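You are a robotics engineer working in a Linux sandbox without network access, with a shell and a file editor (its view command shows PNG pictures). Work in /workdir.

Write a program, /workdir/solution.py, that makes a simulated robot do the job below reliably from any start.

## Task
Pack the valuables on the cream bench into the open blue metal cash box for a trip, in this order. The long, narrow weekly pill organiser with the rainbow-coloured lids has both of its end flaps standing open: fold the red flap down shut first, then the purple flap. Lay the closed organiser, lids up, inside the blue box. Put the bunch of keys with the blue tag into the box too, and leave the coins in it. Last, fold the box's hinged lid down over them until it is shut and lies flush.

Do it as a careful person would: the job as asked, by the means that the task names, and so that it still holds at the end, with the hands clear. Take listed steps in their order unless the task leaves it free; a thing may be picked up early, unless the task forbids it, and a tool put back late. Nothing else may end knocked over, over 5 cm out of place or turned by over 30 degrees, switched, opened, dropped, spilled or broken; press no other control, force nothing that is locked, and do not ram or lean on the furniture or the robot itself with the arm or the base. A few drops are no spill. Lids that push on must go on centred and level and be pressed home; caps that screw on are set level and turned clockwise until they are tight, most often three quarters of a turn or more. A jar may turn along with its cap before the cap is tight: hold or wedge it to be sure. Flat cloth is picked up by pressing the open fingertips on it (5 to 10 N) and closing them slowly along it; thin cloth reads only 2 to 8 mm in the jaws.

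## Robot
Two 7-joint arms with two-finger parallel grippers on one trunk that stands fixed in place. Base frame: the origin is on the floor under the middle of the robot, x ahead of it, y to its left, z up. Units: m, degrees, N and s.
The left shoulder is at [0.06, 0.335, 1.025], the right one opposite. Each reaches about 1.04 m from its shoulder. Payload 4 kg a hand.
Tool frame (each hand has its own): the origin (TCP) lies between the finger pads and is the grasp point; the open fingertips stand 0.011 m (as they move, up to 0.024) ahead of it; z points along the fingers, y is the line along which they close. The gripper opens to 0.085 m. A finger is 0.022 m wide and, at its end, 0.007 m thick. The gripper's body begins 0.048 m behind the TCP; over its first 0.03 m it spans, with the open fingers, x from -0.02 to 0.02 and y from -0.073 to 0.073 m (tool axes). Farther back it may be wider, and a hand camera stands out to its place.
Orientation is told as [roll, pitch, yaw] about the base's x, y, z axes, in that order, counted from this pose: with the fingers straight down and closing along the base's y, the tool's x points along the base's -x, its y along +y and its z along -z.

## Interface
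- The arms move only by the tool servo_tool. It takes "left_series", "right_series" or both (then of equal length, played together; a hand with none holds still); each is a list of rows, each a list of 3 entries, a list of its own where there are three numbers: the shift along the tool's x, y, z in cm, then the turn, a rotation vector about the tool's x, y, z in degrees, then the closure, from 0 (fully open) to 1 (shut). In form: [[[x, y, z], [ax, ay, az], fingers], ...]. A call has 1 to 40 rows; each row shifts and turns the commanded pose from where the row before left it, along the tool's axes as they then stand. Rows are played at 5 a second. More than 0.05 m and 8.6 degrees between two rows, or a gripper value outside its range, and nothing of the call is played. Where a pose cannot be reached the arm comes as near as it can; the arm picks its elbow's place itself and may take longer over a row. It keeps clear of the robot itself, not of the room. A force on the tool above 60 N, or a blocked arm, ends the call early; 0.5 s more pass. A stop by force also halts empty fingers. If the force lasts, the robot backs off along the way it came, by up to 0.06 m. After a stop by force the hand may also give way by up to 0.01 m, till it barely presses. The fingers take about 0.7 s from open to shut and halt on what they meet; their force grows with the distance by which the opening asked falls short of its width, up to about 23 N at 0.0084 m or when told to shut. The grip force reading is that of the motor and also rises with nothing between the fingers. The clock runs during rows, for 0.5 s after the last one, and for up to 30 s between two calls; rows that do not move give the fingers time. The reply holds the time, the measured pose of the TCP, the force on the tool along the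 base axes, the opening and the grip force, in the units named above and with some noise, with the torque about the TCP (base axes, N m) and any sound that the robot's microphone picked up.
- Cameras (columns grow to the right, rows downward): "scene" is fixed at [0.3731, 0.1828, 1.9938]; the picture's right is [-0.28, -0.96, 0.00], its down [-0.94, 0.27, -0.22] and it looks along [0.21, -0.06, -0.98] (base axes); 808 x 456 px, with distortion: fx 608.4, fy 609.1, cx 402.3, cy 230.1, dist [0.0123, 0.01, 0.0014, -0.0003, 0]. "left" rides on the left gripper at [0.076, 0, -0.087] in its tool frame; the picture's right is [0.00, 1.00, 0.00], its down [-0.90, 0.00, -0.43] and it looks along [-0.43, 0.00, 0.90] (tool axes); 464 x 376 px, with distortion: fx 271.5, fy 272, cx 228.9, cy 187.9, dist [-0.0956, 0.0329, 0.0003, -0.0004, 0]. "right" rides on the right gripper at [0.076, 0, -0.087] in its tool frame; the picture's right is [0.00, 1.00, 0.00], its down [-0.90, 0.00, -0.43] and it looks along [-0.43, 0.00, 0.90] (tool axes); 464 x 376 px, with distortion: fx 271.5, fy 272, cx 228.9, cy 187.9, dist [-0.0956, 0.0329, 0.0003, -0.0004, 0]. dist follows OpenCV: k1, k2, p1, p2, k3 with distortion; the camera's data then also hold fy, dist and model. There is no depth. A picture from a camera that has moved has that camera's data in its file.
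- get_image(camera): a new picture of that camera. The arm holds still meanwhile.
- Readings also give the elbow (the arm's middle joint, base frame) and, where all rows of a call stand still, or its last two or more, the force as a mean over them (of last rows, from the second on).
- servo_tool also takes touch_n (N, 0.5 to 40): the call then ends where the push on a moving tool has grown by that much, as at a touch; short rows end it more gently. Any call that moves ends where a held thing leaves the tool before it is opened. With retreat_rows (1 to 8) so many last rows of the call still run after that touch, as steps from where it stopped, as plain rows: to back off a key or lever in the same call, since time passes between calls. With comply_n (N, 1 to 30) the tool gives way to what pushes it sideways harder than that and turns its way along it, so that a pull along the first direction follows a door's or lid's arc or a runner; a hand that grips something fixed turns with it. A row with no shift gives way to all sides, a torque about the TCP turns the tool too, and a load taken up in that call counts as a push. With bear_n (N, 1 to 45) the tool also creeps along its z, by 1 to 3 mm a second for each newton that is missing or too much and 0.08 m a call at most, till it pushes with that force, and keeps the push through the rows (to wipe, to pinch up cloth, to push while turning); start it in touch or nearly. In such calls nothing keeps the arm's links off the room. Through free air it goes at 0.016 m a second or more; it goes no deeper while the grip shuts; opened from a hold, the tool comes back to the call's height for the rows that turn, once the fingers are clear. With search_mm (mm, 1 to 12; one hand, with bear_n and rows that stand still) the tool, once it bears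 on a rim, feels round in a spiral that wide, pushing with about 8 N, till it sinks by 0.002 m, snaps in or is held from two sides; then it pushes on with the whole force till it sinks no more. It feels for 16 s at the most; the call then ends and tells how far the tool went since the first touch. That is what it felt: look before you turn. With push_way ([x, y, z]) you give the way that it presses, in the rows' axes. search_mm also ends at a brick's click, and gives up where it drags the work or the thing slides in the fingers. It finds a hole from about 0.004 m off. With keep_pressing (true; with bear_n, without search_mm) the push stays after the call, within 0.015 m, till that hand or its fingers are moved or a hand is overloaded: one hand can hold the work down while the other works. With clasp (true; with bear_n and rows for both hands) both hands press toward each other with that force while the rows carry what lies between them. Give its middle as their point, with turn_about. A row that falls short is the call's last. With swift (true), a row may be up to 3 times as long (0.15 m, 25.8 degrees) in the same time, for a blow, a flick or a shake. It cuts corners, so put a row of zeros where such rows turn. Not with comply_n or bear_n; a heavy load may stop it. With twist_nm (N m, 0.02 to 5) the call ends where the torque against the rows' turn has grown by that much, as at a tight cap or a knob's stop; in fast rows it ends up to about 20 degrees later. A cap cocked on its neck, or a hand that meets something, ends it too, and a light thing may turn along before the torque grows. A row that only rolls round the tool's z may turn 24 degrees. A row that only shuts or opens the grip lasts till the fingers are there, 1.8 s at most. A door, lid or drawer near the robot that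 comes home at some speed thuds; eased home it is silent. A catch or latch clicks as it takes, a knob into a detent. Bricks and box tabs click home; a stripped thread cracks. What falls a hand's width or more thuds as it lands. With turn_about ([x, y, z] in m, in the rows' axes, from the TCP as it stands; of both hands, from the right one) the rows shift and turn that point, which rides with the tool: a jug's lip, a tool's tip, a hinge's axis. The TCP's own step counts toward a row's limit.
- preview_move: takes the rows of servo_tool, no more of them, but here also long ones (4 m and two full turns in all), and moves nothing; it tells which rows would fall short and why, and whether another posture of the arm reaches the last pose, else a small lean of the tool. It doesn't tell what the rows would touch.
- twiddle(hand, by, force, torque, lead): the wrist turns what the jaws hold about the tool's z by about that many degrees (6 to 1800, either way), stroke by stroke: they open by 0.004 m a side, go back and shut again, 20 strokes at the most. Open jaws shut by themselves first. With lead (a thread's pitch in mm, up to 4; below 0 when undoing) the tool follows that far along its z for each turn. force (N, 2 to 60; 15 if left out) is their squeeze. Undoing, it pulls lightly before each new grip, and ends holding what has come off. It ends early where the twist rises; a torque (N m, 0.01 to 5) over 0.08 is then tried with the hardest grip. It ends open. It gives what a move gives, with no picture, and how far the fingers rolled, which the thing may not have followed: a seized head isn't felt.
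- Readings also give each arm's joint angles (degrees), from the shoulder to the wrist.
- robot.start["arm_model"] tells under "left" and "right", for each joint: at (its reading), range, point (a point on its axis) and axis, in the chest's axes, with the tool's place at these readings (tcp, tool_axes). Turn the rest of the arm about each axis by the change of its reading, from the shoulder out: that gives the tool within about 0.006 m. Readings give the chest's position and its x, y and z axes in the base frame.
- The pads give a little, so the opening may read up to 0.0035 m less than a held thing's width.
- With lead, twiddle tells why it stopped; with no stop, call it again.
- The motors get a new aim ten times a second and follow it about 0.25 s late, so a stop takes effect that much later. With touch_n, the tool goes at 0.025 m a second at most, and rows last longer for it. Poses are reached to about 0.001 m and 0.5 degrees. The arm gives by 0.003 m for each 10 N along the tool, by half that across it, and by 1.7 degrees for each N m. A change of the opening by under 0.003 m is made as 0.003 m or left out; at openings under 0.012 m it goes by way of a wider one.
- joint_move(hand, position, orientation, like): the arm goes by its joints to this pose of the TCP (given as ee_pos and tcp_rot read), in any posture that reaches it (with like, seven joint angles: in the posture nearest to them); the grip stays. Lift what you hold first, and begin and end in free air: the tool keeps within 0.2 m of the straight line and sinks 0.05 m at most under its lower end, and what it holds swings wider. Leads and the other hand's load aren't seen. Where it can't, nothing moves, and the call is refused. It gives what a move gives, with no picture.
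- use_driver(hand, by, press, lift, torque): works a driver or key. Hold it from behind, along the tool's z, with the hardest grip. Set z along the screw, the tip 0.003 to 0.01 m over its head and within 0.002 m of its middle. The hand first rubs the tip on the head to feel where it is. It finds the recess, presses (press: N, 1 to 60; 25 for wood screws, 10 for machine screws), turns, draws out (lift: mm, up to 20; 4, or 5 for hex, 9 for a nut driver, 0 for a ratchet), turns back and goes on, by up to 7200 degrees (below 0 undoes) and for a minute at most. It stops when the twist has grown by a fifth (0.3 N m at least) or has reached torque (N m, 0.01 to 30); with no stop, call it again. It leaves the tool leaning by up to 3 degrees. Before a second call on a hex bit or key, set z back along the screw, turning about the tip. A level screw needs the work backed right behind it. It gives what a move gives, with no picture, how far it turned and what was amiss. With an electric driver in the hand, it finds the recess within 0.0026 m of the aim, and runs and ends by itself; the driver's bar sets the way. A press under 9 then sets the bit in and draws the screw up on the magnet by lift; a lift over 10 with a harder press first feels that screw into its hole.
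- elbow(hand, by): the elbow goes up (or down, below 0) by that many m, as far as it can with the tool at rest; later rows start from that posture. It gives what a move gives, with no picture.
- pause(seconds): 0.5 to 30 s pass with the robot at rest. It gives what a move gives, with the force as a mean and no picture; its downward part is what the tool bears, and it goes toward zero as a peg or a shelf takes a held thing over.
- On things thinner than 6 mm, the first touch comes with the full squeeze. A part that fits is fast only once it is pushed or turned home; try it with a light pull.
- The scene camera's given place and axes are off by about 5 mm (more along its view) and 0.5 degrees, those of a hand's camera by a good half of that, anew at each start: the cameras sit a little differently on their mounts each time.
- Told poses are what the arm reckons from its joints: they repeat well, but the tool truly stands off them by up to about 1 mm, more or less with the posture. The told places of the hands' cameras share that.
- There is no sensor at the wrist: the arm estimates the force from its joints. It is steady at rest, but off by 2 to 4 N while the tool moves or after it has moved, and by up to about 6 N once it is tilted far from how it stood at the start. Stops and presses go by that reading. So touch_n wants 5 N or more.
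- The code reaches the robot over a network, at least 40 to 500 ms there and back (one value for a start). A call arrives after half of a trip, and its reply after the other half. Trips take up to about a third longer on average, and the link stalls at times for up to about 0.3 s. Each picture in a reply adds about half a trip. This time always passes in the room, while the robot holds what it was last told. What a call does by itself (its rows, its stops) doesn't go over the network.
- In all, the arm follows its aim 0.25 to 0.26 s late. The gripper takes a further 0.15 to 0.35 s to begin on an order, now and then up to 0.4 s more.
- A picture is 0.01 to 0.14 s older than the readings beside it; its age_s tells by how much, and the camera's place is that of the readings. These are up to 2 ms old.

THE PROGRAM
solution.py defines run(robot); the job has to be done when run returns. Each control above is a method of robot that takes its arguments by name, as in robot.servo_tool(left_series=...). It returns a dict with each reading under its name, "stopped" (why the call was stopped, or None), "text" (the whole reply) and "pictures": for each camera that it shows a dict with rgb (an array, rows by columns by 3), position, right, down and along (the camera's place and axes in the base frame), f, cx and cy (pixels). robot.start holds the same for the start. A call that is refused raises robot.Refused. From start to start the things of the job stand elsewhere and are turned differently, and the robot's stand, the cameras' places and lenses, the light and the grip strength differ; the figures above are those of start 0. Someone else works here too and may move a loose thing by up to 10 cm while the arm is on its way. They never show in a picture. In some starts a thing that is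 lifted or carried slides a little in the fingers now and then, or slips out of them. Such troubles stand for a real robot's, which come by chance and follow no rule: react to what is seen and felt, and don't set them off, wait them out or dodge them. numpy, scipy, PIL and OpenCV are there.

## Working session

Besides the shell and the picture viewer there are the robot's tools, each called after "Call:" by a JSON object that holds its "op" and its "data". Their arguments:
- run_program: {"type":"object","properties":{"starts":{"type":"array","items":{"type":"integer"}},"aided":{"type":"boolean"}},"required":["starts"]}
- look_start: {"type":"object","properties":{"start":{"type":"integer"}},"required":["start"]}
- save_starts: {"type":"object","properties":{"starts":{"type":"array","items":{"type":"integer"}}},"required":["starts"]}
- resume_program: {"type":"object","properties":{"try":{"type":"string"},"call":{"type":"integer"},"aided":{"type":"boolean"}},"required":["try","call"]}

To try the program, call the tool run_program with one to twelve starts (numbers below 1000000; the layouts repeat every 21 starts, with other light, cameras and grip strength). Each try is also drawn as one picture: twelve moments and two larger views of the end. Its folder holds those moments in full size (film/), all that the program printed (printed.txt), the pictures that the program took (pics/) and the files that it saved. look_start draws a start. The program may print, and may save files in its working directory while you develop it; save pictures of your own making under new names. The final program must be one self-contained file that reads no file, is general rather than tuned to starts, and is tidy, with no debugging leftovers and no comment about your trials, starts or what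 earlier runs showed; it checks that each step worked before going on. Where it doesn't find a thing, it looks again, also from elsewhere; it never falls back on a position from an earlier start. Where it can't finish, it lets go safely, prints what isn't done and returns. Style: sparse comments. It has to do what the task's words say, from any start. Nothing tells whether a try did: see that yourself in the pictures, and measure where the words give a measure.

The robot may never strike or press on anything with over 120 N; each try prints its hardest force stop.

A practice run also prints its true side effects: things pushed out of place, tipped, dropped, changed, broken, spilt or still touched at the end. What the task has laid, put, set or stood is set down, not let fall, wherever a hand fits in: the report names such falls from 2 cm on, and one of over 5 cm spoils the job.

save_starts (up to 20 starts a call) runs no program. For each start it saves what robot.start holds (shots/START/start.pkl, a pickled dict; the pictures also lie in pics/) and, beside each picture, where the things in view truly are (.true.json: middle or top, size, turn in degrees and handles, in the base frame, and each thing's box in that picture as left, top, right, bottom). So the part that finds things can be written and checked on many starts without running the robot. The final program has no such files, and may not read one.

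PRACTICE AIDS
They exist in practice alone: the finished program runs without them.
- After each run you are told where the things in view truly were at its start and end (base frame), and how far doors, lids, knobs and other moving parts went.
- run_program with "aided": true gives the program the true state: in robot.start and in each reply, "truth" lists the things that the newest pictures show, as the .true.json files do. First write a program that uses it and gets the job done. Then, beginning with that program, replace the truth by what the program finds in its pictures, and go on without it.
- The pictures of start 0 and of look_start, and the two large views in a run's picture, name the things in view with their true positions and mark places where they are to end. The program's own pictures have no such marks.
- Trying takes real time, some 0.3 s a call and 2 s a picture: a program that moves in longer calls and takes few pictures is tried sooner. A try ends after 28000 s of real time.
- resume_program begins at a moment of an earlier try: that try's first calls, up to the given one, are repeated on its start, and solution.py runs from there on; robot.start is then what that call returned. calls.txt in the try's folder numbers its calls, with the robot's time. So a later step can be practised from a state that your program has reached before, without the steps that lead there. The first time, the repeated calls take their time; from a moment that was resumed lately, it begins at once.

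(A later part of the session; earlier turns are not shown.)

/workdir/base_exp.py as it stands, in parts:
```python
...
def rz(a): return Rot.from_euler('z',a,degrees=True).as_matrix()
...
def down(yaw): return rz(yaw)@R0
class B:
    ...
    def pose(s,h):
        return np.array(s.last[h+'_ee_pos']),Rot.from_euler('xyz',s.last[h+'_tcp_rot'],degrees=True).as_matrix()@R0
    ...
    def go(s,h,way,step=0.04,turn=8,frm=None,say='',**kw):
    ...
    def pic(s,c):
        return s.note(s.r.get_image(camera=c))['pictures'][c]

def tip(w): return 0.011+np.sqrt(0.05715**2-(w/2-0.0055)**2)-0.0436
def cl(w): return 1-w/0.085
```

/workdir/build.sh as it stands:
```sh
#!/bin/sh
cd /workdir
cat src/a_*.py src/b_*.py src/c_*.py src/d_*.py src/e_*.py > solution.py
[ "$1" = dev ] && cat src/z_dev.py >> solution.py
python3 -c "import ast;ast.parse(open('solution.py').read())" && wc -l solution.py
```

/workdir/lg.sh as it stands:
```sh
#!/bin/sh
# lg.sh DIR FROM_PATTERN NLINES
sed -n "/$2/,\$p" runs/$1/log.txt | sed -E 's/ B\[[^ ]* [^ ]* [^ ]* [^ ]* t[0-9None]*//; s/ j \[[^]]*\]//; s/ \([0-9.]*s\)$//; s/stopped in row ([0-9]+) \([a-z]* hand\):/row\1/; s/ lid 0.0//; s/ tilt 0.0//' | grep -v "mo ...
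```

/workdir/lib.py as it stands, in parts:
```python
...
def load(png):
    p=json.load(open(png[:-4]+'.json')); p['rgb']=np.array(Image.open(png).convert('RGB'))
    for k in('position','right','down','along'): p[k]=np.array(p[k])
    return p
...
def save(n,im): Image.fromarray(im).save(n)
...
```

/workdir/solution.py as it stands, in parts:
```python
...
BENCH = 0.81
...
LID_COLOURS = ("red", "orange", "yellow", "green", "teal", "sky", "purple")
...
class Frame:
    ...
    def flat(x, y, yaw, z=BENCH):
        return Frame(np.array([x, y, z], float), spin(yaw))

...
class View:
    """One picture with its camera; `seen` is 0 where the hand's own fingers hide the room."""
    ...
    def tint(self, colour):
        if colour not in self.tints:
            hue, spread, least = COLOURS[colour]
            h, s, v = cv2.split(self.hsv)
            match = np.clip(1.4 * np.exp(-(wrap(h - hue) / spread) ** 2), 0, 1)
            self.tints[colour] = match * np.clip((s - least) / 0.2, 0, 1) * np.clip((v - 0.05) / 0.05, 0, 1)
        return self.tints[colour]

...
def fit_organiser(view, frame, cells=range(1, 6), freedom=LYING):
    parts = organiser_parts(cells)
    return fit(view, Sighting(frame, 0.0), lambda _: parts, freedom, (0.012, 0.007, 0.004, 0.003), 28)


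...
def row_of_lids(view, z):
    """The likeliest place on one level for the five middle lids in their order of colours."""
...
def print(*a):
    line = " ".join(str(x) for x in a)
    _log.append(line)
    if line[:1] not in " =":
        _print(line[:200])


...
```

```bash
cd /workdir; python3 -c "
import json,glob
for f in glob.glob('shots/0/pics/*scene*.true.json'):
    d=json.load(open(f))
    for t in (d if isinstance(d,list) else d.get('things',d)):
        print(t)
"; cat base_exp.py; cat runs/007*/solution.py | tail -70
```

```text
{'name': 'monday lid of the pill box', 'centre': [0.666, 0.511, 0.858], 'handles': [[0.671, 0.516, 0.878]], 'moves': 'turns', 'axis': [-0.72, 0.7, 0.0], 'pivot': [0.661, 0.506, 0.835], 'now': 110.0, 'shut_open': [0.0, 110.0], 'box': [184, 248, 207, 269]}
{'name': 'sunday lid of the pill box', 'centre': [0.794, 0.387, 0.858], 'handles': [[0.799, 0.392, 0.878]], 'moves': 'turns', 'axis': [-0.72, 0.7, 0.0], 'pivot': [0.789, 0.382, 0.835], 'now': 110.0, 'shut_open': [0.0, 110.0], 'box': [235, 168, 255, 190]}
{'name': 'weekly pill box', 'centre': [0.711, 0.43, 0.821], 'size': [0.21, 0.04, 0.022], 'yaw': -44.0, 'tilt': 0, 'foot_top_z': [0.81, 0.832], 'box': [198, 178, 275, 281]}
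{'name': 'cash box', 'top': [0.659, -0.256, 0.814], 'size': [0.229, 0.147], 'yaw': -91.0}
{'name': 'bunch of keys', 'centre': [0.651, -0.506, 0.813], 'size': [0.07, 0.064, 0.007], 'yaw': -156.0, 'tilt': 0, 'foot_top_z': [0.81, 0.817], 'box': [678, 125, 712, 158]}
{'name': 'cash box lid', 'centre': [0.789, -0.259, 0.944], 'handles': [[0.795, -0.259, 1.03]], 'moves': 'turns', 'axis': [0.02, 1.0, 0.0], 'pivot': [0.745, -0.258, 0.864], 'now': 105.0, 'shut_open': [0.0, 105.0], 'box': [506, 34, 654, 131]}
import numpy as np, cv2, json
from scipy.spatial.transform import Rotation as Rot
R0=np.diag([-1.,1,-1])
UP=np.array([0,0,1.])
def rz(a): return Rot.from_euler('z',a,degrees=True).as_matrix()
def rax(ax,a): return Rot.from_rotvec(np.asarray(ax,float)/np.linalg.norm(ax)*np.radians(a)).as_matrix()
def down(yaw): return rz(yaw)@R0
class B:
    def __init__(s,robot):
        s.r=robot; s.last=robot.start; s.g={'left':0.,'right':0.}; s.truth={}
        s.note(robot.start); s.cmd={h:s.pose(h) for h in s.g}
    def note(s,rep):
        s.last={**s.last,**rep}
        for t in rep.get('truth',[]) or []:
            if isinstance(t,dict):
                s.truth[t['name']]={**s.truth.get(t['name'],{}),**t}
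        return rep
    def pose(s,h):
        return np.array(s.last[h+'_ee_pos']),Rot.from_euler('xyz',s.last[h+'_tcp_rot'],degrees=True).as_matrix()@R0
    def rows(s,h,way,step=0.04,turn=8,frm=None):
        p,R=s.cmd[h]; out=[]
        for w in way:
            q,Q=np.asarray(w[0],float),w[1]
            if len(w)>2: s.g[h]=w[2]
            rv=Rot.from_matrix(R.T@Q).as_rotvec()
            n=int(max(1,np.ceil(np.linalg.norm(q-p)/step),np.ceil(np.degrees(np.linalg.norm(rv))/turn)))
            d=(q-p)/n; dR=Rot.from_rotvec(rv/n).as_matrix()
            for i in range(n):
                out.append([list(map(float,R.T@d*100)),list(map(float,np.degrees(rv/n))),float(s.g[h])]); R=R@dR
            p=q
        return out
    def go(s,h,way,step=0.04,turn=8,frm=None,say='',**kw):
        rows=s.rows(h,way,step,turn,frm)
        for i in range(0,len(rows),40):
            rep=s.note(s.r.servo_tool(**{h+'_series':rows[i:i+40]},**kw))
            if rep['stopped']: break
        p,R=s.pose(h)
        s.cmd[h]=(p,R) if rep['stopped'] or 'comply_n' in kw or 'bear_n' in kw else (np.asarray(way[-1][0],float),way[-1][1])
        if say or rep['stopped'] or 'heard' in rep: print(say,h[0],'e',np.round((p-way[-1][0])*1000,1),'F',rep[h+'_contact_force'],'w',rep[h+'_gripper_width'],rep[h+'_grasp_force'],(rep['stopped'] or '')[:90],rep.get('heard',''))
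        return rep
    def pic(s,c):
        return s.note(s.r.get_image(camera=c))['pictures'][c]

def tip(w): return 0.011+np.sqrt(0.05715**2-(w/2-0.0055)**2)-0.0436
def cl(w): return 1-w/0.085
UP=np.array([0,0,1.])
def rz(a): return Rot.from_euler('z',a,degrees=True).as_matrix()
def rax(ax,a): return Rot.from_rotvec(np.asarray(ax,float)/np.linalg.norm(ax)*np.radians(a)).as_matrix()
def down(yaw): return rz(yaw)@R0
class B:
    def __init__(s,robot):
        s.r=robot; s.last=robot.start; s.g={'left':0.,'right':0.}; s.truth={}
        s.note(robot.start); s.cmd={h:s.pose(h) for h in s.g}
    def note(s,rep):
        s.last={**s.last,**rep}
        for t in rep.get('truth',[]) or []:
            if isinstance(t,dict):
                s.truth[t['name']]={**s.truth.get(t['name'],{}),**t}
        return rep
    def pose(s,h):
        return np.array(s.last[h+'_ee_pos']),Rot.from_euler('xyz',s.last[h+'_tcp_rot'],degrees=True).as_matrix()@R0
    def rows(s,h,way,step=0.04,turn=8,frm=None):
        p,R=s.cmd[h]; out=[]
        for w in way:
            q,Q=np.asarray(w[0],float),w[1]
            if len(w)>2: s.g[h]=w[2]
            rv=Rot.from_matrix(R.T@Q).as_rotvec()
            n=int(max(1,np.ceil(np.linalg.norm(q-p)/step),np.ceil(np.degrees(np.linalg.norm(rv))/turn)))
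            d=(q-p)/n; dR=Rot.from_rotvec(rv/n).as_matrix()
            for i in range(n):
                out.append([list(map(float,R.T@d*100)),list(map(float,np.degrees(rv/n))),float(s.g[h])]); R=R@dR
            p=q
        return out
    def go(s,h,way,step=0.04,turn=8,frm=None,say='',**kw):
        rows=s.rows(h,way,step,turn,frm)
        for i in range(0,len(rows),40):
            rep=s.note(s.r.servo_tool(**{h+'_series':rows[i:i+40]},**kw))
            if rep['stopped']: break
        p,R=s.pose(h)
        s.cmd[h]=(p,R) if rep['stopped'] or 'comply_n' in kw or 'bear_n' in kw else (np.asarray(way[-1][0],float),way[-1][1])
        if say or rep['stopped'] or 'heard' in rep: print(say,h[0],'e',np.round((p-way[-1][0])*1000,1),'F',rep[h+'_contact_force'],'w',rep[h+'_gripper_width'],rep[h+'_grasp_force'],(rep['stopped'] or '')[:90],rep.get('heard',''))
        return rep
    def pic(s,c):
        return s.note(s.r.get_image(camera=c))['pictures'][c]

def tip(w): return 0.011+np.sqrt(0.05715**2-(w/2-0.0055)**2)-0.0436
def cl(w): return 1-w/0.085
def run(robot):
    b=B(robot)
    T=b.truth
    def st(cam='right'):
        b.pic(cam)
        k=T['bunch of keys']
        print('    keys',k['centre'],k['yaw'],k['tilt'],k['size'])
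    # side views of the right gripper
    b.go('right',[([0.5,-0.1,1.15],down(-90))])
    RL=rax([1,0,0],-65)@down(90)
    b.go('left',[([0.5,0.3,1.2],down(90)),([0.5,0.13,1.13],RL)],say='view')
    for w in (0.085,0.06,0.0):
        b.go('right',[([0.5,-0.1,1.15],down(-90),cl(w))]); b.pic('left')
    b.go('right',[([0.5,-0.1,1.15],down(-180),0)]); b.pic('left')
    b.go('right',[([0.5,-0.1,1.05],down(-180),0)]); b.pic('left')
    b.go('right',[([0.5,-0.1,1.05],down(-270),0)]); b.pic('left')
    b.go('right',[([0.5,-0.2,1.15],down(-170),0)])
    b.go('left',[([0.5,0.3,1.2],down(90))])
    for da,dx,w0 in ((0,-0.008,0.085),(0,-0.008,0.06),(0,-0.012,0.06),(90,0,0.085),(45,0,0.085)):
        k=np.array(T['bunch of keys']['centre']); ky=T['bunch of keys']['yaw']; k[2]=0.81; R=down(ky+da)
        g=k+rz(ky)@[dx,0,0]
        b.go('right',[(g+[0,0,0.1],R,cl(w0))])
        b.go('right',[(g+[0,0,0.033],R)],step=0.02)
        b.go('right',[(g+[0,0,0.005],R)],step=0.002,touch_n=5); print('##',da,dx,w0,round(b.cmd['right'][0][2]-0.81,4),round(tip(w0),4))
        g=g+[0,0,tip(0.042 if da==0 else 0.068)+0.001]
        b.go('right',[(g,R)]);b.go('right',[(g,R,1.0)],say='shut');st('right')
        b.go('right',[(g+[0,0,0.05],R)],step=0.02,say='lift');st('right')
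        b.go('right',[(g,R)],step=0.02);b.go('right',[(g,R,0)]);b.go('right',[(g+[0,0,0.1],R)]);st()
```

View /workdir/v/a.png

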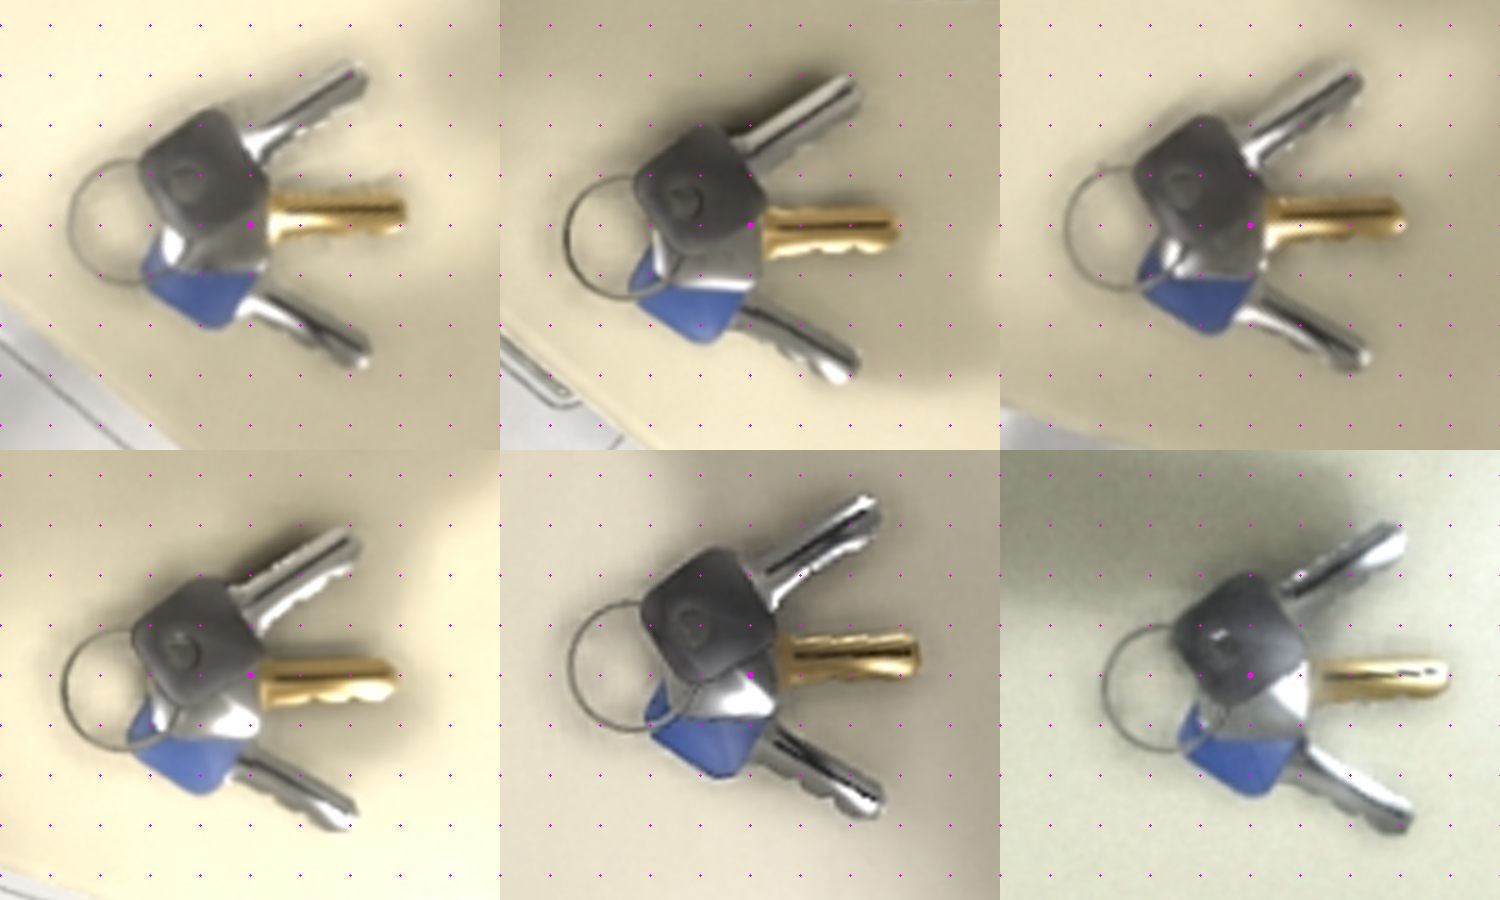

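```bash
cd /workdir; cat runs/013_start0/printed.txt | tail -12; cp base_exp.py solution.py; cat >> solution.py <<'EOF'
def run(robot):
    b=B(robot); T=b.truth; H='right'
    def st(tag=''):
        b.pic(H)
        k=T['bunch of keys']; p,R=b.pose(H)
        return np.array(k['centre']),k['yaw'],k['tilt'],k['foot_top_z']
    k0=np.array(T['bunch of keys']['centre']); k0[2]=0.81; y0=T['bunch of keys']['yaw']
    b.go(H,[([0.5,-0.25,1.1],down(-90))])
    b.go(H,[(k0+[0,0,0.12],down(y0))])
    trials=[(0,-0.007,0.06,'bear',0.044),(0,-0.007,0.06,'geo',0.044),(90,0,0.085,'bear',0.07),(90,0,0.085,'geo',0.07),
            (12,-0.007,0.06,'geo',0.044),(-12,-0.007,0.06,'geo',0.044),(0,-0.002,0.07,'geo',0.044),(0,-0.013,0.06,'geo',0.044),
            (80,0,0.085,'geo',0.07),(100,0,0.085,'geo',0.07),(31,-0.007,0.07,'geo',0.044),(-31,-0.007,0.07,'geo',0.044)]
    for da,dx,w0,mode,wf in trials:
        k,ky,_,_=st(); k[2]=0.81; R=down(ky+da)
        g=k+rz(ky)@[dx,0,0]
        b.go(H,[(g+[0,0,0.06],R,cl(w0))])
        b.go(H,[(g+[0,0,tip(w0)+0.008],R)],step=0.02)
        if mode=='bear':
            b.go(H,[(g+[0,0,tip(w0)+0.002],R)]*4,bear_n=6)
            p=b.cmd[H][0]; z0=p[2]-0.81-tip(w0)
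            rep=b.go(H,[(p,R,cl(w)) for w in np.arange(w0,wf-0.014,-0.003)]+[(p,R,1.0)],bear_n=6)
        else:
            b.go(H,[(g+[0,0,tip(w0)-0.001],R)],step=0.003); z0=b.pose(H)[0][2]-0.81-tip(w0)
            rep=b.go(H,[(g+[0,0,tip(max(w,wf))-0.001],R,cl(w)) for w in np.arange(w0,wf-0.014,-0.003)]+[(g+[0,0,tip(wf)-0.001],R,1.0)])
        w=rep[H+'_gripper_width']; p=b.pose(H)[0]
        k1,y1,t1,_=st()
        out=f"## {da} {dx} {mode}: z0 {z0*1000:.1f} w {w} ztip {(p[2]-0.81-tip(w))*1000:.1f} Fz {rep[H+'_contact_force'][2]} moved {np.round((k1-k)[:2]@rz(ky)[:2,:2]*1000)} dyaw {y1-ky} t{t1}"
        if w>0.015:
            q=b.cmd[H][0]
            rep=b.go(H,[(q+[0,0,0.03],R)],step=0.01); k2,y2,t2,f2=st()
            out+=f" | lift w {rep[H+'_gripper_width']} dyaw {y2-y1} t{t2} dz {(k2[2]-k1[2])*1000:.0f}"
            u=q+[0,0,0.03]
            rep=b.go(H,[(u+d,R) for d in ([0.04,0,0],[-0.04,0,0],[0,0,0],[0,0.04,0],[0,-0.04,0],[0,0,0],[0,0,0.02],[0,0,0])],step=0.045); k3,y3,t3,f3=st()
            out+=f" | shake w {rep[H+'_gripper_width']} dyaw {y3-y1} t{t3} dz {(k3[2]-k1[2])*1000:.0f}"
            back=q+np.append((k0-k1)[:2],0); R=rz(y0-y1)@R
            b.go(H,[(back+[0,0,0.03],R)]); b.go(H,[(back+[0,0,0.002],R)],step=0.01)
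            g=back
        print(out)
        b.go(H,[(b.cmd[H][0]+[0,0,0.001],R,cl(w0))]); b.go(H,[(b.cmd[H][0]+[0,0,0.08],R)])
EOF
```

```text
While shutting the red flap: the organiser has moved.
While putting the keys into the box: the right hand did not arrive (stopped in row 1 (right hand): the held thing left the tool; the commanded pose is now the measured one).
While putting the keys into the box: the fingers did not close on it.
While putting the keys into the box: the right hand did not arrive (stopped in row 8 (right hand): the held thing left the tool; the commanded pose is now the measured one).
While putting the keys into the box: the keys are not where they were first seen.
While putting the keys into the box: the keys are not where they were first seen.
While putting the keys into the box: no hand has room for the next move.
While putting the keys into the box: no hand has room for the next move.
Not done: putting the keys into the box and what follows it.
```

Call:
{"op": "run_program", "data": {"starts": [2], "aided": true}}

```text
start 2: the program ran to its end; ended at 202 s after 158 calls; force stops 0; side effects: none; picture: runs/014_start2/film.png
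truly, at the start (base frame, m): monday lid of the pill box middle [0.729, 0.432, 0.858], turned to 110.0 degrees (shut 0.0, open 110.0); sunday lid of the pill box middle [0.58, 0.529, 0.858], turned to 110.0 degrees (shut 0.0, open 110.0); weekly pill box middle [0.669, 0.503, 0.821], turned 147.0 degrees; cash box top [0.641, 0.023, 0.814], turned 8.0 degrees; bunch of keys middle [0.669, -0.273, 0.813], turned 155.0 degrees; cash box lid middle [0.623, 0.152, 0.944], turned to 105.0 degrees (shut 0.0, open 105.0); coin middle [0.609, 0.033, 0.815], turned -82.0 degrees; coin middle [0.613, 0.004, 0.815], turned -82.0 degrees; cash box middle [0.641, 0.023, 0.836], turned 8.0 degrees; coin middle [0.639, 0.038, 0.815], turned -82.0 degrees; coin middle [0.643, 0.008, 0.815], turned -82.0 degrees; coin middle [0.669, 0.042, 0.815], turned -82.0 degrees; coin middle [0.673, 0.012, 0.815], turned -82.0 degrees; pestle middle [0.82, 0.01, 0.89], turned -90.0 degrees
truly, at the end (base frame, m): monday lid of the pill box middle [0.729, 0.432, 0.858], turned to 110.0 degrees (shut 0.0, open 110.0); sunday lid of the pill box middle [0.58, 0.529, 0.858], turned to 110.0 degrees (shut 0.0, open 110.0); weekly pill box middle [0.669, 0.503, 0.821], turned 147.0 degrees; cash box top [0.641, 0.023, 0.814], turned 8.0 degrees; bunch of keys middle [0.648, -0.259, 0.813], turned 123.0 degrees; cash box lid middle [0.623, 0.152, 0.944], turned to 105.0 degrees (shut 0.0, open 105.0); coffee drip filter middle [0.83, -0.2, 0.841], turned -90.0 degrees; chilli middle [0.801, -0.08, 0.815], turned -80.0 degrees; chilli middle [0.823, -0.08, 0.815], turned -85.0 degrees; chilli middle [0.845, -0.08, 0.815], turned -90.0 degrees; dial scale middle [0.9, -0.37, 0.885], turned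 -90.0 degrees; dial scale pan middle [0.895, -0.37, 0.989], slid to 0.0 (shut 0.0, open 0.013); top tea drawer middle [0.712, -0.324, 0.652], slid to 0.0 (shut 0.0, open 0.319); coin middle [0.643, 0.008, 0.815], turned -82.0 degrees; coin middle [0.613, 0.004, 0.815], turned -82.0 degrees; coin middle [0.673, 0.012, 0.815], turned -82.0 degrees
truly, parts that move: monday lid of the pill box turns from 0 (shut) to 110 (open) degrees: 110 at the start, 110 to 110 on the way, 110 at the end; sunday lid of the pill box turns from 0 (shut) to 110 (open) degrees: 110 at the start, 110 to 110 on the way, 110 at the end; cash box lid turns from 0 (shut) to 105 (open) degrees: 105 at the start, 105 to 105 on the way, 105 at the end; dial scale pan slides from 0 (shut) to 13 (open) mm: 0 at the start, 0 to 0 on the way, 0 at the end; top tea drawer slides from 0 (shut) to 319 (open) mm: 0 at the start, 0 to 0 on the way, 0 at the end
## 0 -0.007 bear: z0 1.3 w 0.0 ztip 1.8 Fz 5.4 moved [-21. -37.] dyaw 23.0 t7
 r e [1.1 0.1 2.6] F [-2.1, -0.5, 5.1] w 0.0437 1.5 stopped in row 5 (right hand): the held thing left the tool; the commanded pose is now the 
 r e [-0.1  1.1 -8.7] F [-0.3, -1.0, 0.5] w 0.0 28.3 stopped in row 4 (right hand): the held thing left the tool; the commanded pose is now the 
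## 0 -0.007 geo: z0 -0.6 w 0.0437 ztip 1.5 Fz 5.1 moved [-1. -3.] dyaw 1.0 t0 | lift w 0.0 dyaw -27.0 t0 dz 0 | shake w 0.0 dyaw -27.0 t0 dz 0
 r e [0.4 0.2 4.1] F [-1.9, -1.4, 5.4] w 0.0741 1.3 stopped in row 5 (right hand): the held thing left the tool; the commanded pose is now the 
## 90 0 bear: z0 -0.4 w 0.0741 ztip -0.4 Fz 5.4 moved [0. 0.] dyaw 0.0 t0 | lift w 0.0701 dyaw -1.0 t0 dz 25 | shake w 0.0701 dyaw -1.0 t0 dz 24
## 90 0 geo: z0 -0.4 w 0.0701 ztip 0.3 Fz 9.5 moved [0. 0.] dyaw 0.0 t0 | lift w 0.0701 dyaw 0.0 t0 dz 25 | shake w 0.0701 dyaw 0.0 t0 dz 25
## 12 -0.007 geo: z0 -0.5 w 0.0372 ztip 1.8 Fz 11.0 moved [ 1. -5.] dyaw 0.0 t1 | lift w 0.0372 dyaw 0.0 t2 dz 22 | shake w 0.0372 dyaw 0.0 t2 dz 22
## -12 -0.007 geo: z0 -0.6 w 0.0425 ztip 1.5 Fz 10.5 moved [-1. -4.] dyaw 0.0 t2 | lift w 0.0425 dyaw 0.0 t2 dz 23 | shake w 0.0425 dyaw 0.0 t3 dz 23
 r e [-0.6 -0.2 -4.4] F [-0.3, -1.4, 0.9] w 0.0 18.5 stopped in row 10 (right hand): the held thing left the tool; the commanded pose is now th 
## 0 -0.002 geo: z0 -0.4 w 0.0257 ztip 8.0 Fz 21.6 moved [ -4. -11.] dyaw -2.0 t10 | lift w 0.0084 dyaw 5.0 t26 dz 9 | shake w 0.0 dyaw -4.0 t0 dz -4
## 0 -0.013 geo: z0 -0.4 w 0.0295 ztip 2.1 Fz 3.8 moved [ 7. -6.] dyaw -13.0 t0 | lift w 0.0301 dyaw 0.0 t1 dz 26 | shake w 0.0301 dyaw 0.0 t1 dz 26
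## 80 0 geo: z0 -0.3 w 0.0688 ztip -0.1 Fz 6.5 moved [0. 0.] dyaw 0.0 t0 | lift w 0.0688 dyaw 0.0 t0 dz 28 | shake w 0.0688 dyaw 0.0 t0 dz 29
## 100 0 geo: z0 -0.2 w 0.0698 ztip 0.2 Fz 6.2 moved [0. 0.] dyaw 0.0 t0 | lift w 0.0698 dyaw 0.0 t0 dz 28 | shake w 0.0698 dyaw 0.0 t0 dz 28
 r e [ 1.5 -0.7  2.9] F [-0.6, -0.5, 0.8] w 0.0431 0.5 stopped in row 10 (right hand): the held thing left the tool; the commanded pose is now th 
## 31 -0.007 geo: z0 1.1 w 0.0431 ztip 1.8 Fz 0.8 moved [-1. -0.] dyaw 0.0 t0 | lift w 0.0 dyaw -1.0 t0 dz 0 | shake w 0.0 dyaw -1.0 t0 dz 0
## -31 -0.007 geo: z0 2.0 w 0.0 ztip 5.8 Fz 12.3 moved [-6. -2.] dyaw -30.0 t0
```

```bash
cd /workdir
ls runs/013_start0/pics | head -12; ./lg.sh 013_start0 "" 22 200
```

```text
000_left.json
000_left.png
000_right.json
000_right.png
000_scene.json
000_scene.png
004_scene.json
004_scene.png
008_right.json
008_right.png
013_left.json
013_left.pngsed: -e expression #1, char 0: no previous regular expression
```

```bash
cd /workdir; head -22 runs/013_start0/log.txt | cut -c1-200; python3 -c "
from PIL import Image
import glob
fs=sorted(glob.glob('runs/013_start0/pics/01[0-3]_left.png'))+sorted(glob.glob('runs/013_start2/pics/*_right.png'))[-2:]
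print(fs)
ims=[Image.open(f) for f in fs]
W=sum(i.width for i in ims);o=Image.new('RGB',(W,376))
x=0
for i in ims:o.paste(i,(x,0));x+=i.width
o.save('v/a.png')"
```

```text
== recover
  [1] t4 l n15 tn- [0.329, 0.45, 1.1] F [-0.1, 1.2, -0.7] w 0.0853 j [-27, -2, -3, 99, 0, 84, 94]  
  [2] t8 r n15 tn- [0.329, -0.45, 1.1] F [1.8, 0.9, -0.3] w 0.0853 j [5, -3, 28, 100, 1, 84, 92]  
  [3] get_image scene  O[0.711, 0.43, 0.821] -44.0 t0 K[0.651, -0.506, 0.813] -156.0 t0 B[0.659, -0.256, 0.814] -91.0 tNone mon110.0 sun110.0 cas105.0
    find_box: q0.97 lid 105.0 [0.672, -0.276, 0.81] yaw -92.6 tilt 0.0 ERR [13.1, -19.5] -1.6 (1.4s)
    fit_organiser: q0.97 lid 0.0 [0.722, 0.422, 0.81] yaw -44.6 tilt 0.0 ERR [11.2, -8.2] -0.6 (0.2s)
    choose: right [0.632, -0.314, 1.144] yaw -150 lean [-11.0, -11.0] d0.665 bend 90-90 wind 200/200 (0.2s)
  [5] t15 r n13 tn- [0.633, -0.314, 1.144] F [2.2, 0.8, -0.5] w 0.0853 j [8, 30, 28, 51, -26, 93, 42]  
  [6] get_image right  O[0.711, 0.43, 0.821] -44.0 t0 K[0.651, -0.506, 0.813] -156.0 t0 B[0.659, -0.256, 0.836] -91.0 t0 mon110.0 sun110.0 cas105.0
    mount_error: [-3.7 -2.1  3.9] 0.73 (0.5s)
    fit_organiser: q0.97 lid 0.0 [0.722, 0.422, 0.81] yaw -44.6 tilt 0.0 ERR [11.2, -8.2] -0.6 (0.2s)
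  [7] t22 r n13 tn- [0.329, -0.45, 1.099] F [1.3, 0.1, 2.0] w 0.0853 j [10, -4, 32, 100, 2, 83, 52]  
    choose: left [0.688, 0.455, 1.005] yaw 90 lean [-11.0, 11.0] d0.659 bend 77-77 wind 84/84 (0.2s)
  [9] t26 l n14 tn- [0.688, 0.455, 1.004] F [0.4, 1.4, -1.1] w 0.0853 j [-22, 43, -9, 52, -7, 77, 106]  
  [10] get_image left  O[0.711, 0.43, 0.821] -44.0 t0 K[0.651, -0.506, 0.813] -156.0 t0 B[0.659, -0.256, 0.836] -91.0 t0 mon110.0 sun110.0 cas105.0
    mount_error: [1.6 0.6 0.5] 0.51 (0.4s)
    fit_organiser: q0.42 lid 0.0 [0.699, 0.416, 0.81] yaw -43.9 tilt 0.0 ERR [-12.1, -13.8] 0.1 (0.3s)
    flap_angle: None (0.0s)
    flap_angle: None (0.0s)
    survey: box q0.98 lid 105.9 [0.658, -0.257, 0.81] yaw -91.3 tilt 0.0 ERR [-1.3, -1.4] -0.3 scene_error [ 14.5 -19.5   0. ] (9.7s)
== fold_flap 0
    choose: left [0.636, 0.472, 0.867] yaw 166 lean [-0.0, -0.0] d0.692 bend 68-89 wind 159/170 (0.5s)
['runs/013_start0/pics/013_left.png', 'runs/013_start2/pics/212_right.png', 'runs/013_start2/pics/215_right.png']
```

View /workdir/v/a.png

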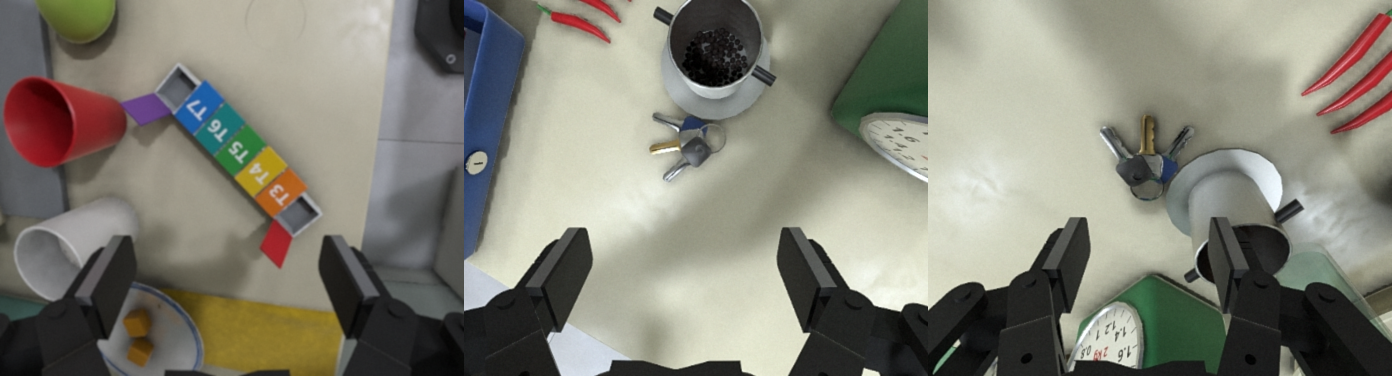

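```bash
cd /workdir; cat lib.py; cat runs/013_start0/pics/013_left.json; ./build.sh; cat > t_dbg.py <<'EOF'
from solution import *
import lib, json
from PIL import Image
pic=lib.load('runs/013_start0/pics/013_left.png') if True else None
v=View(pic)
sc,fr=row_of_lids(v,BENCH+0.025)
print(sc,fr.p,fr.yaw)
s=fit_organiser(v,fr); print(s.quality,s.frame.p,s.frame.yaw)
s=fit_organiser(v,Frame.flat(0.711,0.43,-44)); print(s.quality,s.frame.p,s.frame.yaw)
im=np.hstack([v.tint(c) for c in LID_COLOURS[1:6]])
Image.fromarray((im*255).astype('uint8')).save('v/a.png')
EOF
python3 t_dbg.py
```

```text
import numpy as np, cv2, json, pickle, glob, os
from PIL import Image
def project(p,P):
    P=np.asarray(P,float)
    d=P-np.asarray(p['position'])
    z=d@np.asarray(p['along']); x=d@np.asarray(p['right'])/z; y=d@np.asarray(p['down'])/z
    k1,k2,p1,p2,k3=p.get('dist',[0]*5)
    r=x*x+y*y; s=1+r*(k1+r*(k2+r*k3))
    u=x*s+2*p1*x*y+p2*(r+2*x*x); v=y*s+p1*(r+2*y*y)+2*p2*x*y
    return np.stack([p['cx']+p['f']*u,p['cy']+p.get('fy',p['f'])*v],-1)
def top(p,z,x0,x1,y0,y1,res):
    xs=np.arange(x1,x0,-res); ys=np.arange(y1,y0,-res)
    X,Y=np.meshgrid(xs,ys,indexing='ij')
    uv=project(p,np.stack([X,Y,np.full_like(X,z)],-1)).astype(np.float32)
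    return cv2.remap(p['rgb'],uv[...,0],uv[...,1],cv2.INTER_CUBIC)
def load(png):
    p=json.load(open(png[:-4]+'.json')); p['rgb']=np.array(Image.open(png).convert('RGB'))
    for k in('position','right','down','along'): p[k]=np.array(p[k])
    return p
def start(s): return pickle.load(open(f'shots/{s}/start.pkl','rb'))
def truth(s):
    T={}
    for x in json.load(open(f'shots/{s}/pics/000_scene.true.json'))['things']: T.setdefault(x['name'],x)
    return T
def save(n,im): Image.fromarray(im).save(n)
def grid(ims,c):
    ims=list(ims)
    while len(ims)%c: ims.append(np.zeros_like(ims[0]))
    return np.vstack([np.hstack(ims[i:i+c]) for i in range(0,len(ims),c)])
def local(p,c,yaw,z,hx,hy,res,ticks=0.01):
    xs=np.arange(-hx,hx,res); ys=np.arange(hy,-hy,-res)
    X,Y=np.meshgrid(xs,ys); a=np.radians(yaw)
    P=np.stack([c[0]+X*np.cos(a)-Y*np.sin(a),c[1]+X*np.sin(a)+Y*np.cos(a),np.full_like(X,z)],-1)
    uv=project(p,P).astype(np.float32)
    im=cv2.remap(p['rgb'],uv[...,0],uv[...,1],cv2.INTER_CUBIC)
    if ticks:
        for i in range(-int(hx/ticks),int(hx/ticks)+1):
            for j in range(-int(hy/ticks),int(hy/ticks)+1):
                cv2.circle(im,(int(round((i*ticks+hx)/res)),int(round((hy-j*ticks)/res))),3 if i==j==0 else 1,(255,0,255),-1)
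    return im
{"position": [0.6706, 0.3954, 1.1028], "right": [-0.9826, -0.0175, -0.185], "down": [-0.0644, 0.9661, 0.2503], "along": [0.1743, 0.2579, -0.9503], "f": 271.5, "cx": 228.9, "cy": 187.9, "fy": 272.0, "dist": [-0.0956, 0.0329, 0.0003, -0.0004, 0], "model": "radial", "age_s": 0.081}1267 solution.py
0.8716793060302734 [0.70482843 0.42382843 0.81      ] -45.000000000000014
1.0 [0.71266966 0.43172593 0.80999965] -44.044331401048716
1.0 [0.71267033 0.43171399 0.80999965] -44.03479267409556
```

```bash
cd /workdir; grep -h -B2 -A12 "in hand" runs/012*/log.txt runs/013_start[012]/log.txt | grep -v "^--" | sed -E 's/ j \[[^]]*\]//; s/K\[.*//' | cut -c1-150 | head -64
```

```text
  [49] get_image left  O[0.64, -0.258, 0.899] -91.0 t0 
    fit_organiser: q0.98 lid 0.0 [0.641, -0.258, 0.888] yaw -91.0 tilt 0.6 ERR [0.5, -0.1] -0.0 (0.3s)
    in hand [1.4 0.4 1.2] [-0.3 -0.3  0.5]
    expected [0.64, -0.257, 0.887] yaw -91.5 tilt 0.3 ERR [0.1, 1.3] -0.5
  [50] t124 l n20 tn5 [0.637, -0.221, 0.846] F [-0.3, 1.9, -0.8] w 0.0481 stopped in row 20 (left hand): TOUCH 
  [51] t125 l n1 tn- [0.637, -0.221, 0.846] F [-0.3, 2.0, -0.8] w 0.0559  
  [52] t127 l n5 tn- [0.636, -0.221, 0.918] F [0.1, 1.6, -0.2] w 0.0559  
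    choose: left [0.576, -0.199, 0.973] yaw 150 lean [-21.0, 21.0] d0.626 bend 48-48 wind 217/217 (0.1s)
  [54] t132 l n17 tn- [0.576, -0.199, 0.973] F [-0.5, 0.5, -0.9] w 0.0853  
  [55] get_image left  O[0.64, -0.258, 0.827] -91.0 t0 
    mount_error: [ 1.3  0.7 -0.4] 0.50 (0.2s)
    fit_organiser: q0.96 lid 0.0 [0.641, -0.257, 0.816] yaw -90.9 tilt 0.0 ERR [1.2, 0.6] 0.1 (0.1s)
    flap_angle: 0 (0.0s)
    flap_angle: 0 (0.0s)
== pack_keys
  [37] get_image left  O[0.627, -0.139, 0.898] -81.0 t0 
    fit_organiser: q0.96 lid 0.0 [0.628, -0.14, 0.887] yaw -81.2 tilt 0.5 ERR [0.5, -1.1] -0.2 (0.2s)
    in hand [-0.5 -0.  -0.3] [-0.2 -0.5 -0.1]
    expected [0.628, -0.141, 0.887] yaw -81.1 tilt 0.2 ERR [0.6, -1.6] -0.1
  [38] t92 l n20 tn5 [0.623, -0.139, 0.846] F [0.4, 0.4, -0.5] w 0.048 stopped in row 20 (left hand): TOUCH 
  [39] t94 l n1 tn- [0.623, -0.139, 0.846] F [0.7, 0.1, -1.1] w 0.0567  
  [40] t95 l n5 tn- [0.623, -0.139, 0.917] F [1.0, 1.2, -1.2] w 0.0567  
    choose: left [0.629, -0.057, 0.973] yaw 60 lean [0.0, 30.0] d0.654 bend 64-64 wind 88/88 (0.2s)
  [42] t104 l n36 tn- [0.63, -0.057, 0.974] F [2.5, 1.5, -2.3] w 0.0849  
  [43] get_image left  O[0.627, -0.139, 0.827] -81.0 t0 
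    mount_error: [ 0.3 -1.  -3.1] 0.52 (0.5s)
    fit_organiser: q0.95 lid 0.0 [0.628, -0.14, 0.816] yaw -81.2 tilt 0.0 ERR [1.1, -0.7] -0.2 (0.2s)
    flap_angle: 0 (0.0s)
    flap_angle: 0 (0.0s)
== pack_keys
  [37] get_image left  O[0.645, -0.001, 0.899] -172.0 t0 
    fit_organiser: q0.95 lid 0.0 [0.645, -0.001, 0.888] yaw -172.5 tilt 0.6 ERR [-0.3, 0.4] -0.5 (0.3s)
    in hand [-0.3 -1.4 -0.6] [-0.7 -0.4 -0.6]
    expected [0.645, -0.002, 0.888] yaw -171.9 tilt 0.3 ERR [-0.4, -0.9] 0.1
  [38] t98 l n20 tn5 [0.641, 0.002, 0.846] F [-0.3, 0.6, 1.3] w 0.048 stopped in row 20 (left hand): TOUCH 
  [39] t98 l n1 tn- [0.641, 0.002, 0.846] F [-0.5, 0.9, 0.8] w 0.0567  
  [40] t100 l n5 tn- [0.64, 0.002, 0.918] F [-1.2, 0.4, -1.3] w 0.0567  
    choose: left [0.612, 0.039, 0.99] yaw 120 lean [-11.0, 11.0] d0.610 bend 64-64 wind 162/162 (0.2s)
  [42] t104 l n12 tn- [0.611, 0.039, 0.99] F [-0.6, 0.2, 1.3] w 0.0849  
  [43] get_image left  O[0.644, -0.001, 0.827] -172.0 t0 
    mount_error: [-1.  -3.1 -1.9] 0.39 (0.5s)
    fit_organiser: q0.95 lid 0.0 [0.645, -0.001, 0.816] yaw -172.4 tilt 0.0 ERR [0.6, -0.3] -0.4 (0.2s)
    flap_angle: 0 (0.0s)
    flap_angle: None (0.0s)
== pack_keysgrep: runs/012*/log.txt: No such file or directory
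```

```bash
cd /workdir; ls runs; grep -rh -i "short" runs/*/printed.txt runs/*/log.txt | cut -c1-330 | sort | uniq | head -12
```

```text
003_start5
004_start5
005_start5
006_start5
007_start12
008_start12
010_start5
011_start5
012_start5
013_start0
013_start1
013_start2
013_start3
014_start2
While laying the organiser in the box: the right hand did not arrive (it fell short).
{'stopped': None, 'text': 'left hand would fall short: row 2, 3, 4, 5 (row 2: joint 6 at its end (1 is at the shoulder); short by 0.387 m and 0.0 degrees; another posture of the arm reaches the last pose)', 'left hand would fall short': 'row 2, 3, 4, 5 (row 2: joint 6 at its end (1 is at the shoulder); short by 0.387 m and 0.0 d
{'stopped': None, 'text': 'right hand would fall short: row 1, 2 (row 1: joint 6 at its end (1 is at the shoulder); short by 0.042 m and 2.0 degrees; another posture of the arm reaches the last pose)', 'right hand would fall short': 'row 1, 2 (row 1: joint 6 at its end (1 is at the shoulder); short by 0.042 m and 2.0 degrees; an
```

```bash
cd /workdir; cp base_exp.py solution.py; cat >> solution.py <<'EOF'
def run(robot):
    b=B(robot); H='right'
    b.go(H,[([0.5,-0.4,1.1],down(-120))])
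    def show(t,rep): print(t,rep[H+'_ee_pos'],rep[H+'_contact_force'],rep['stopped'],[ (k,rep[k]) for k in rep if k not in ('pictures','truth','text','stopped') and not k.startswith(('left_','right_','chest'))])
    show('far',b.go(H,[([0.95,-0.4,1.1],down(-120))]))
    show('back',b.go(H,[([0.6,-0.4,1.1],down(-120))]))
    b.cmd[H]=b.pose(H)
    b.go(H,[([0.6,-0.45,0.85],down(-120),1.0)])
    for z in np.arange(0.835,0.78,-0.005):
        rep=b.go(H,[([0.6,-0.45,z],down(-120))]); print(round(z,3),rep['time'],rep[H+'_ee_pos'],rep[H+'_contact_force'],rep['stopped'])
        if rep[H+'_contact_force'][2]>50 or rep['stopped']: break
    show('up',b.go(H,[([0.6,-0.45,0.84],down(-120))]))
    for n in (10,25,45):
        rep=b.go(H,[b.cmd[H]]*8,bear_n=n); show(n,rep)
    print(rep['text'])
    show('up',b.go(H,[([0.6,-0.45,0.88],down(-120))]))
EOF
```

```text
(no output)
```

Call:
{"op": "run_program", "data": {"starts": [2]}}

```text
start 2: the program ran to its end; ended at 27 s after 17 calls; force stops 0; side effects: none; picture: runs/015_start2/film.png
truly, at the start (base frame, m): monday lid of the pill box middle [0.729, 0.432, 0.858], turned to 110.0 degrees (shut 0.0, open 110.0); sunday lid of the pill box middle [0.58, 0.529, 0.858], turned to 110.0 degrees (shut 0.0, open 110.0); weekly pill box middle [0.669, 0.503, 0.821], turned 147.0 degrees; cash box top [0.641, 0.023, 0.814], turned 8.0 degrees; bunch of keys middle [0.669, -0.273, 0.813], turned 155.0 degrees; cash box lid middle [0.623, 0.152, 0.944], turned to 105.0 degrees (shut 0.0, open 105.0); coin middle [0.609, 0.033, 0.815], turned -82.0 degrees; coin middle [0.613, 0.004, 0.815], turned -82.0 degrees; cash box middle [0.641, 0.023, 0.836], turned 8.0 degrees; coin middle [0.639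, 0.038, 0.815], turned -82.0 degrees; coin middle [0.643, 0.008, 0.815], turned -82.0 degrees; coin middle [0.669, 0.042, 0.815], turned -82.0 degrees; coin middle [0.673, 0.012, 0.815], turned -82.0 degrees; pestle middle [0.82, 0.01, 0.89], turned -90.0 degrees
truly, at the end (base frame, m): monday lid of the pill box middle [0.729, 0.432, 0.858], turned to 110.0 degrees (shut 0.0, open 110.0); sunday lid of the pill box middle [0.58, 0.529, 0.858], turned to 110.0 degrees (shut 0.0, open 110.0); weekly pill box middle [0.669, 0.503, 0.821], turned 147.0 degrees; cash box top [0.641, 0.023, 0.814], turned 8.0 degrees; bunch of keys middle [0.669, -0.273, 0.813], turned 155.0 degrees; cash box lid middle [0.623, 0.152, 0.944], turned to 105.0 degrees (shut 0.0, open 105.0); top tea drawer middle [0.712, -0.324, 0.652], slid to 0.0 (shut 0.0, open 0.319); dial scale middle [0.9, -0.37, 0.885], turned -90.0 degrees; dial scale pan middle [0.895, -0.37, 0.989], slid to 0.0 (shut 0.0, open 0.013); green tea towel middle [0.661, -0.782, 0.811], its own corners [[0.535, -0.626, 0.812], [0.533, -0.925, 0.811], [0.777, -0.933, 0.811], [0.779, -0.634, 0.811]], 100% lying open; coffee drip filter middle [0.83, -0.2, 0.841], turned -90.0 degrees; second tea drawer middle [0.712, -0.324, 0.488], slid to 0.0 (shut 0.0, open 0.319); chilli middle [0.801, -0.08, 0.815], turned -80.0 degrees; glass middle [0.95, -0.2, 0.863], turned -90.0 degrees; chilli middle [0.823, -0.08, 0.815], turned -85.0 degrees; chilli middle [0.845, -0.08, 0.815], turned -90.0 degrees
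truly, parts that move: monday lid of the pill box turns from 0 (shut) to 110 (open) degrees: 110 at the start, 110 to 110 on the way, 110 at the end; sunday lid of the pill box turns from 0 (shut) to 110 (open) degrees: 110 at the start, 110 to 110 on the way, 110 at the end; cash box lid turns from 0 (shut) to 105 (open) degrees: 105 at the start, 105 to 105 on the way, 105 at the end; dial scale pan slides from 0 (shut) to 13 (open) mm: 0 at the start, 0 to 0 on the way, 0 at the end; top tea drawer slides from 0 (shut) to 319 (open) mm: 0 at the start, 0 to 0 on the way, 0 at the end; top linen drawer slides from 0 (shut) to 319 (open) mm: 0 at the start, 0 to 0 on the way, 0 at the end; second tea drawer slides from 0 (shut) to 319 (open) mm: 0 at the start, 0 to 0 on the way, 0 at the end
far [0.6804, -0.4001, 1.1] [-0.7, 0.1, 0.8] None [('time', 5.5), ('right hand out of reach, approached as far as the arm can', 'row 5 (row 5: joint 6 at its end (1 is at the shoulder); short by 0.007 m and 0.0 degrees)'), ("right joints allow a turn about the tool's z of", [240.0, -100.0])]
back [0.3305, -0.3996, 1.0992] [0.1, -2.1, 0.3] None [('time', 8.6), ("right joints allow a turn about the tool's z of", [250.0, -100.0])]
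0.835 13.4 [0.6006, -0.4509, 0.8357] [-0.6, -1.7, 0.5] None
0.83 14.2 [0.6007, -0.4512, 0.8338] [-2.0, -2.0, 4.3] None
0.825 14.9 [0.6007, -0.4512, 0.8338] [-4.7, -1.4, 13.2] None
0.82 15.7 [0.6006, -0.4512, 0.8337] [-7.5, -0.9, 21.8] None
0.815 16.4 [0.6006, -0.4512, 0.8337] [-10.7, -0.3, 30.1] None
0.81 17.2 [0.6006, -0.4512, 0.8337] [-13.2, 0.5, 38.0] None
0.805 18.0 [0.6006, -0.4512, 0.8337] [-16.3, 1.0, 46.1] None
0.8 18.8 [0.6006, -0.4512, 0.8337] [-19.1, 1.6, 53.1] None
up [0.6, -0.4511, 0.841] [-0.1, -2.3, 0.8] None [('time', 19.7), ("right joints allow a turn about the tool's z of", [290.0, -140.0])]
10 [0.6005, -0.4508, 0.8339] [-4.8, 0.5, 10.0] None [('time', 21.9), ("right joints allow a turn about the tool's z of", [290.0, -140.0])]
25 [0.6005, -0.4508, 0.8338] [-10.0, 1.7, 24.8] None [('time', 24.0), ("right joints allow a turn about the tool's z of", [290.0, -140.0])]
45 [0.6004, -0.4508, 0.8338] [-17.5, 3.7, 46.0] None [('time', 26.2), ("right joints allow a turn about the tool's z of", [290.0, -140.0])]
time: 26.2
left_ee_pos: [0.3206, 0.3286, 1.2345]
left_tcp_rot: [-0.1, -0.1, -0.1]
left_contact_force: [-1.4, 0.7, 0.1]
left_mean force: [-1.37, 0.8, 0.08]
left_wrist_torque: [-0.12, -0.09, 0.04]
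left_gripper_width: 0.0853
left_grasp_force: 0.0
left_joint angles: [83.6, -17.0, 56.3, 77.7, 15.0, 111.1, 157.2]
left_elbow: [0.055, 0.448, 1.4289]
right_ee_pos: [0.6004, -0.4508, 0.8338]
right_tcp_rot: [0.4, 0.0, -120.0]
right_contact_force: [-17.5, 3.7, 46.0]
right_mean force: [-16.54, 3.79, 42.65]
right_wrist_torque: [0.02, 0.15, 0.15]
right_gripper_width: 0.0
right_grasp_force: 27.5
right_joint angles: [-1.8, 45.5, 19.6, 81.1, -16.8, 56.0, 85.3]
right_elbow: [0.361, -0.345, 1.3181]
right joints allow a turn about the tool's z of: [290.0, -140.0]
chest position: [-0.0013, 0.0007, 1.0249]
chest axes: [[1.0, 0.0, 0.0012], [0.0, 1.0, -0.0008], [-0.0012, 0.0008, 1.0]]
up [0.6004, -0.451, 0.8535] [-0.1, -0.3, 0.2] None [('time', 27.1), ("right joints allow a turn about the tool's z of", [290.0, -140.0])]
```

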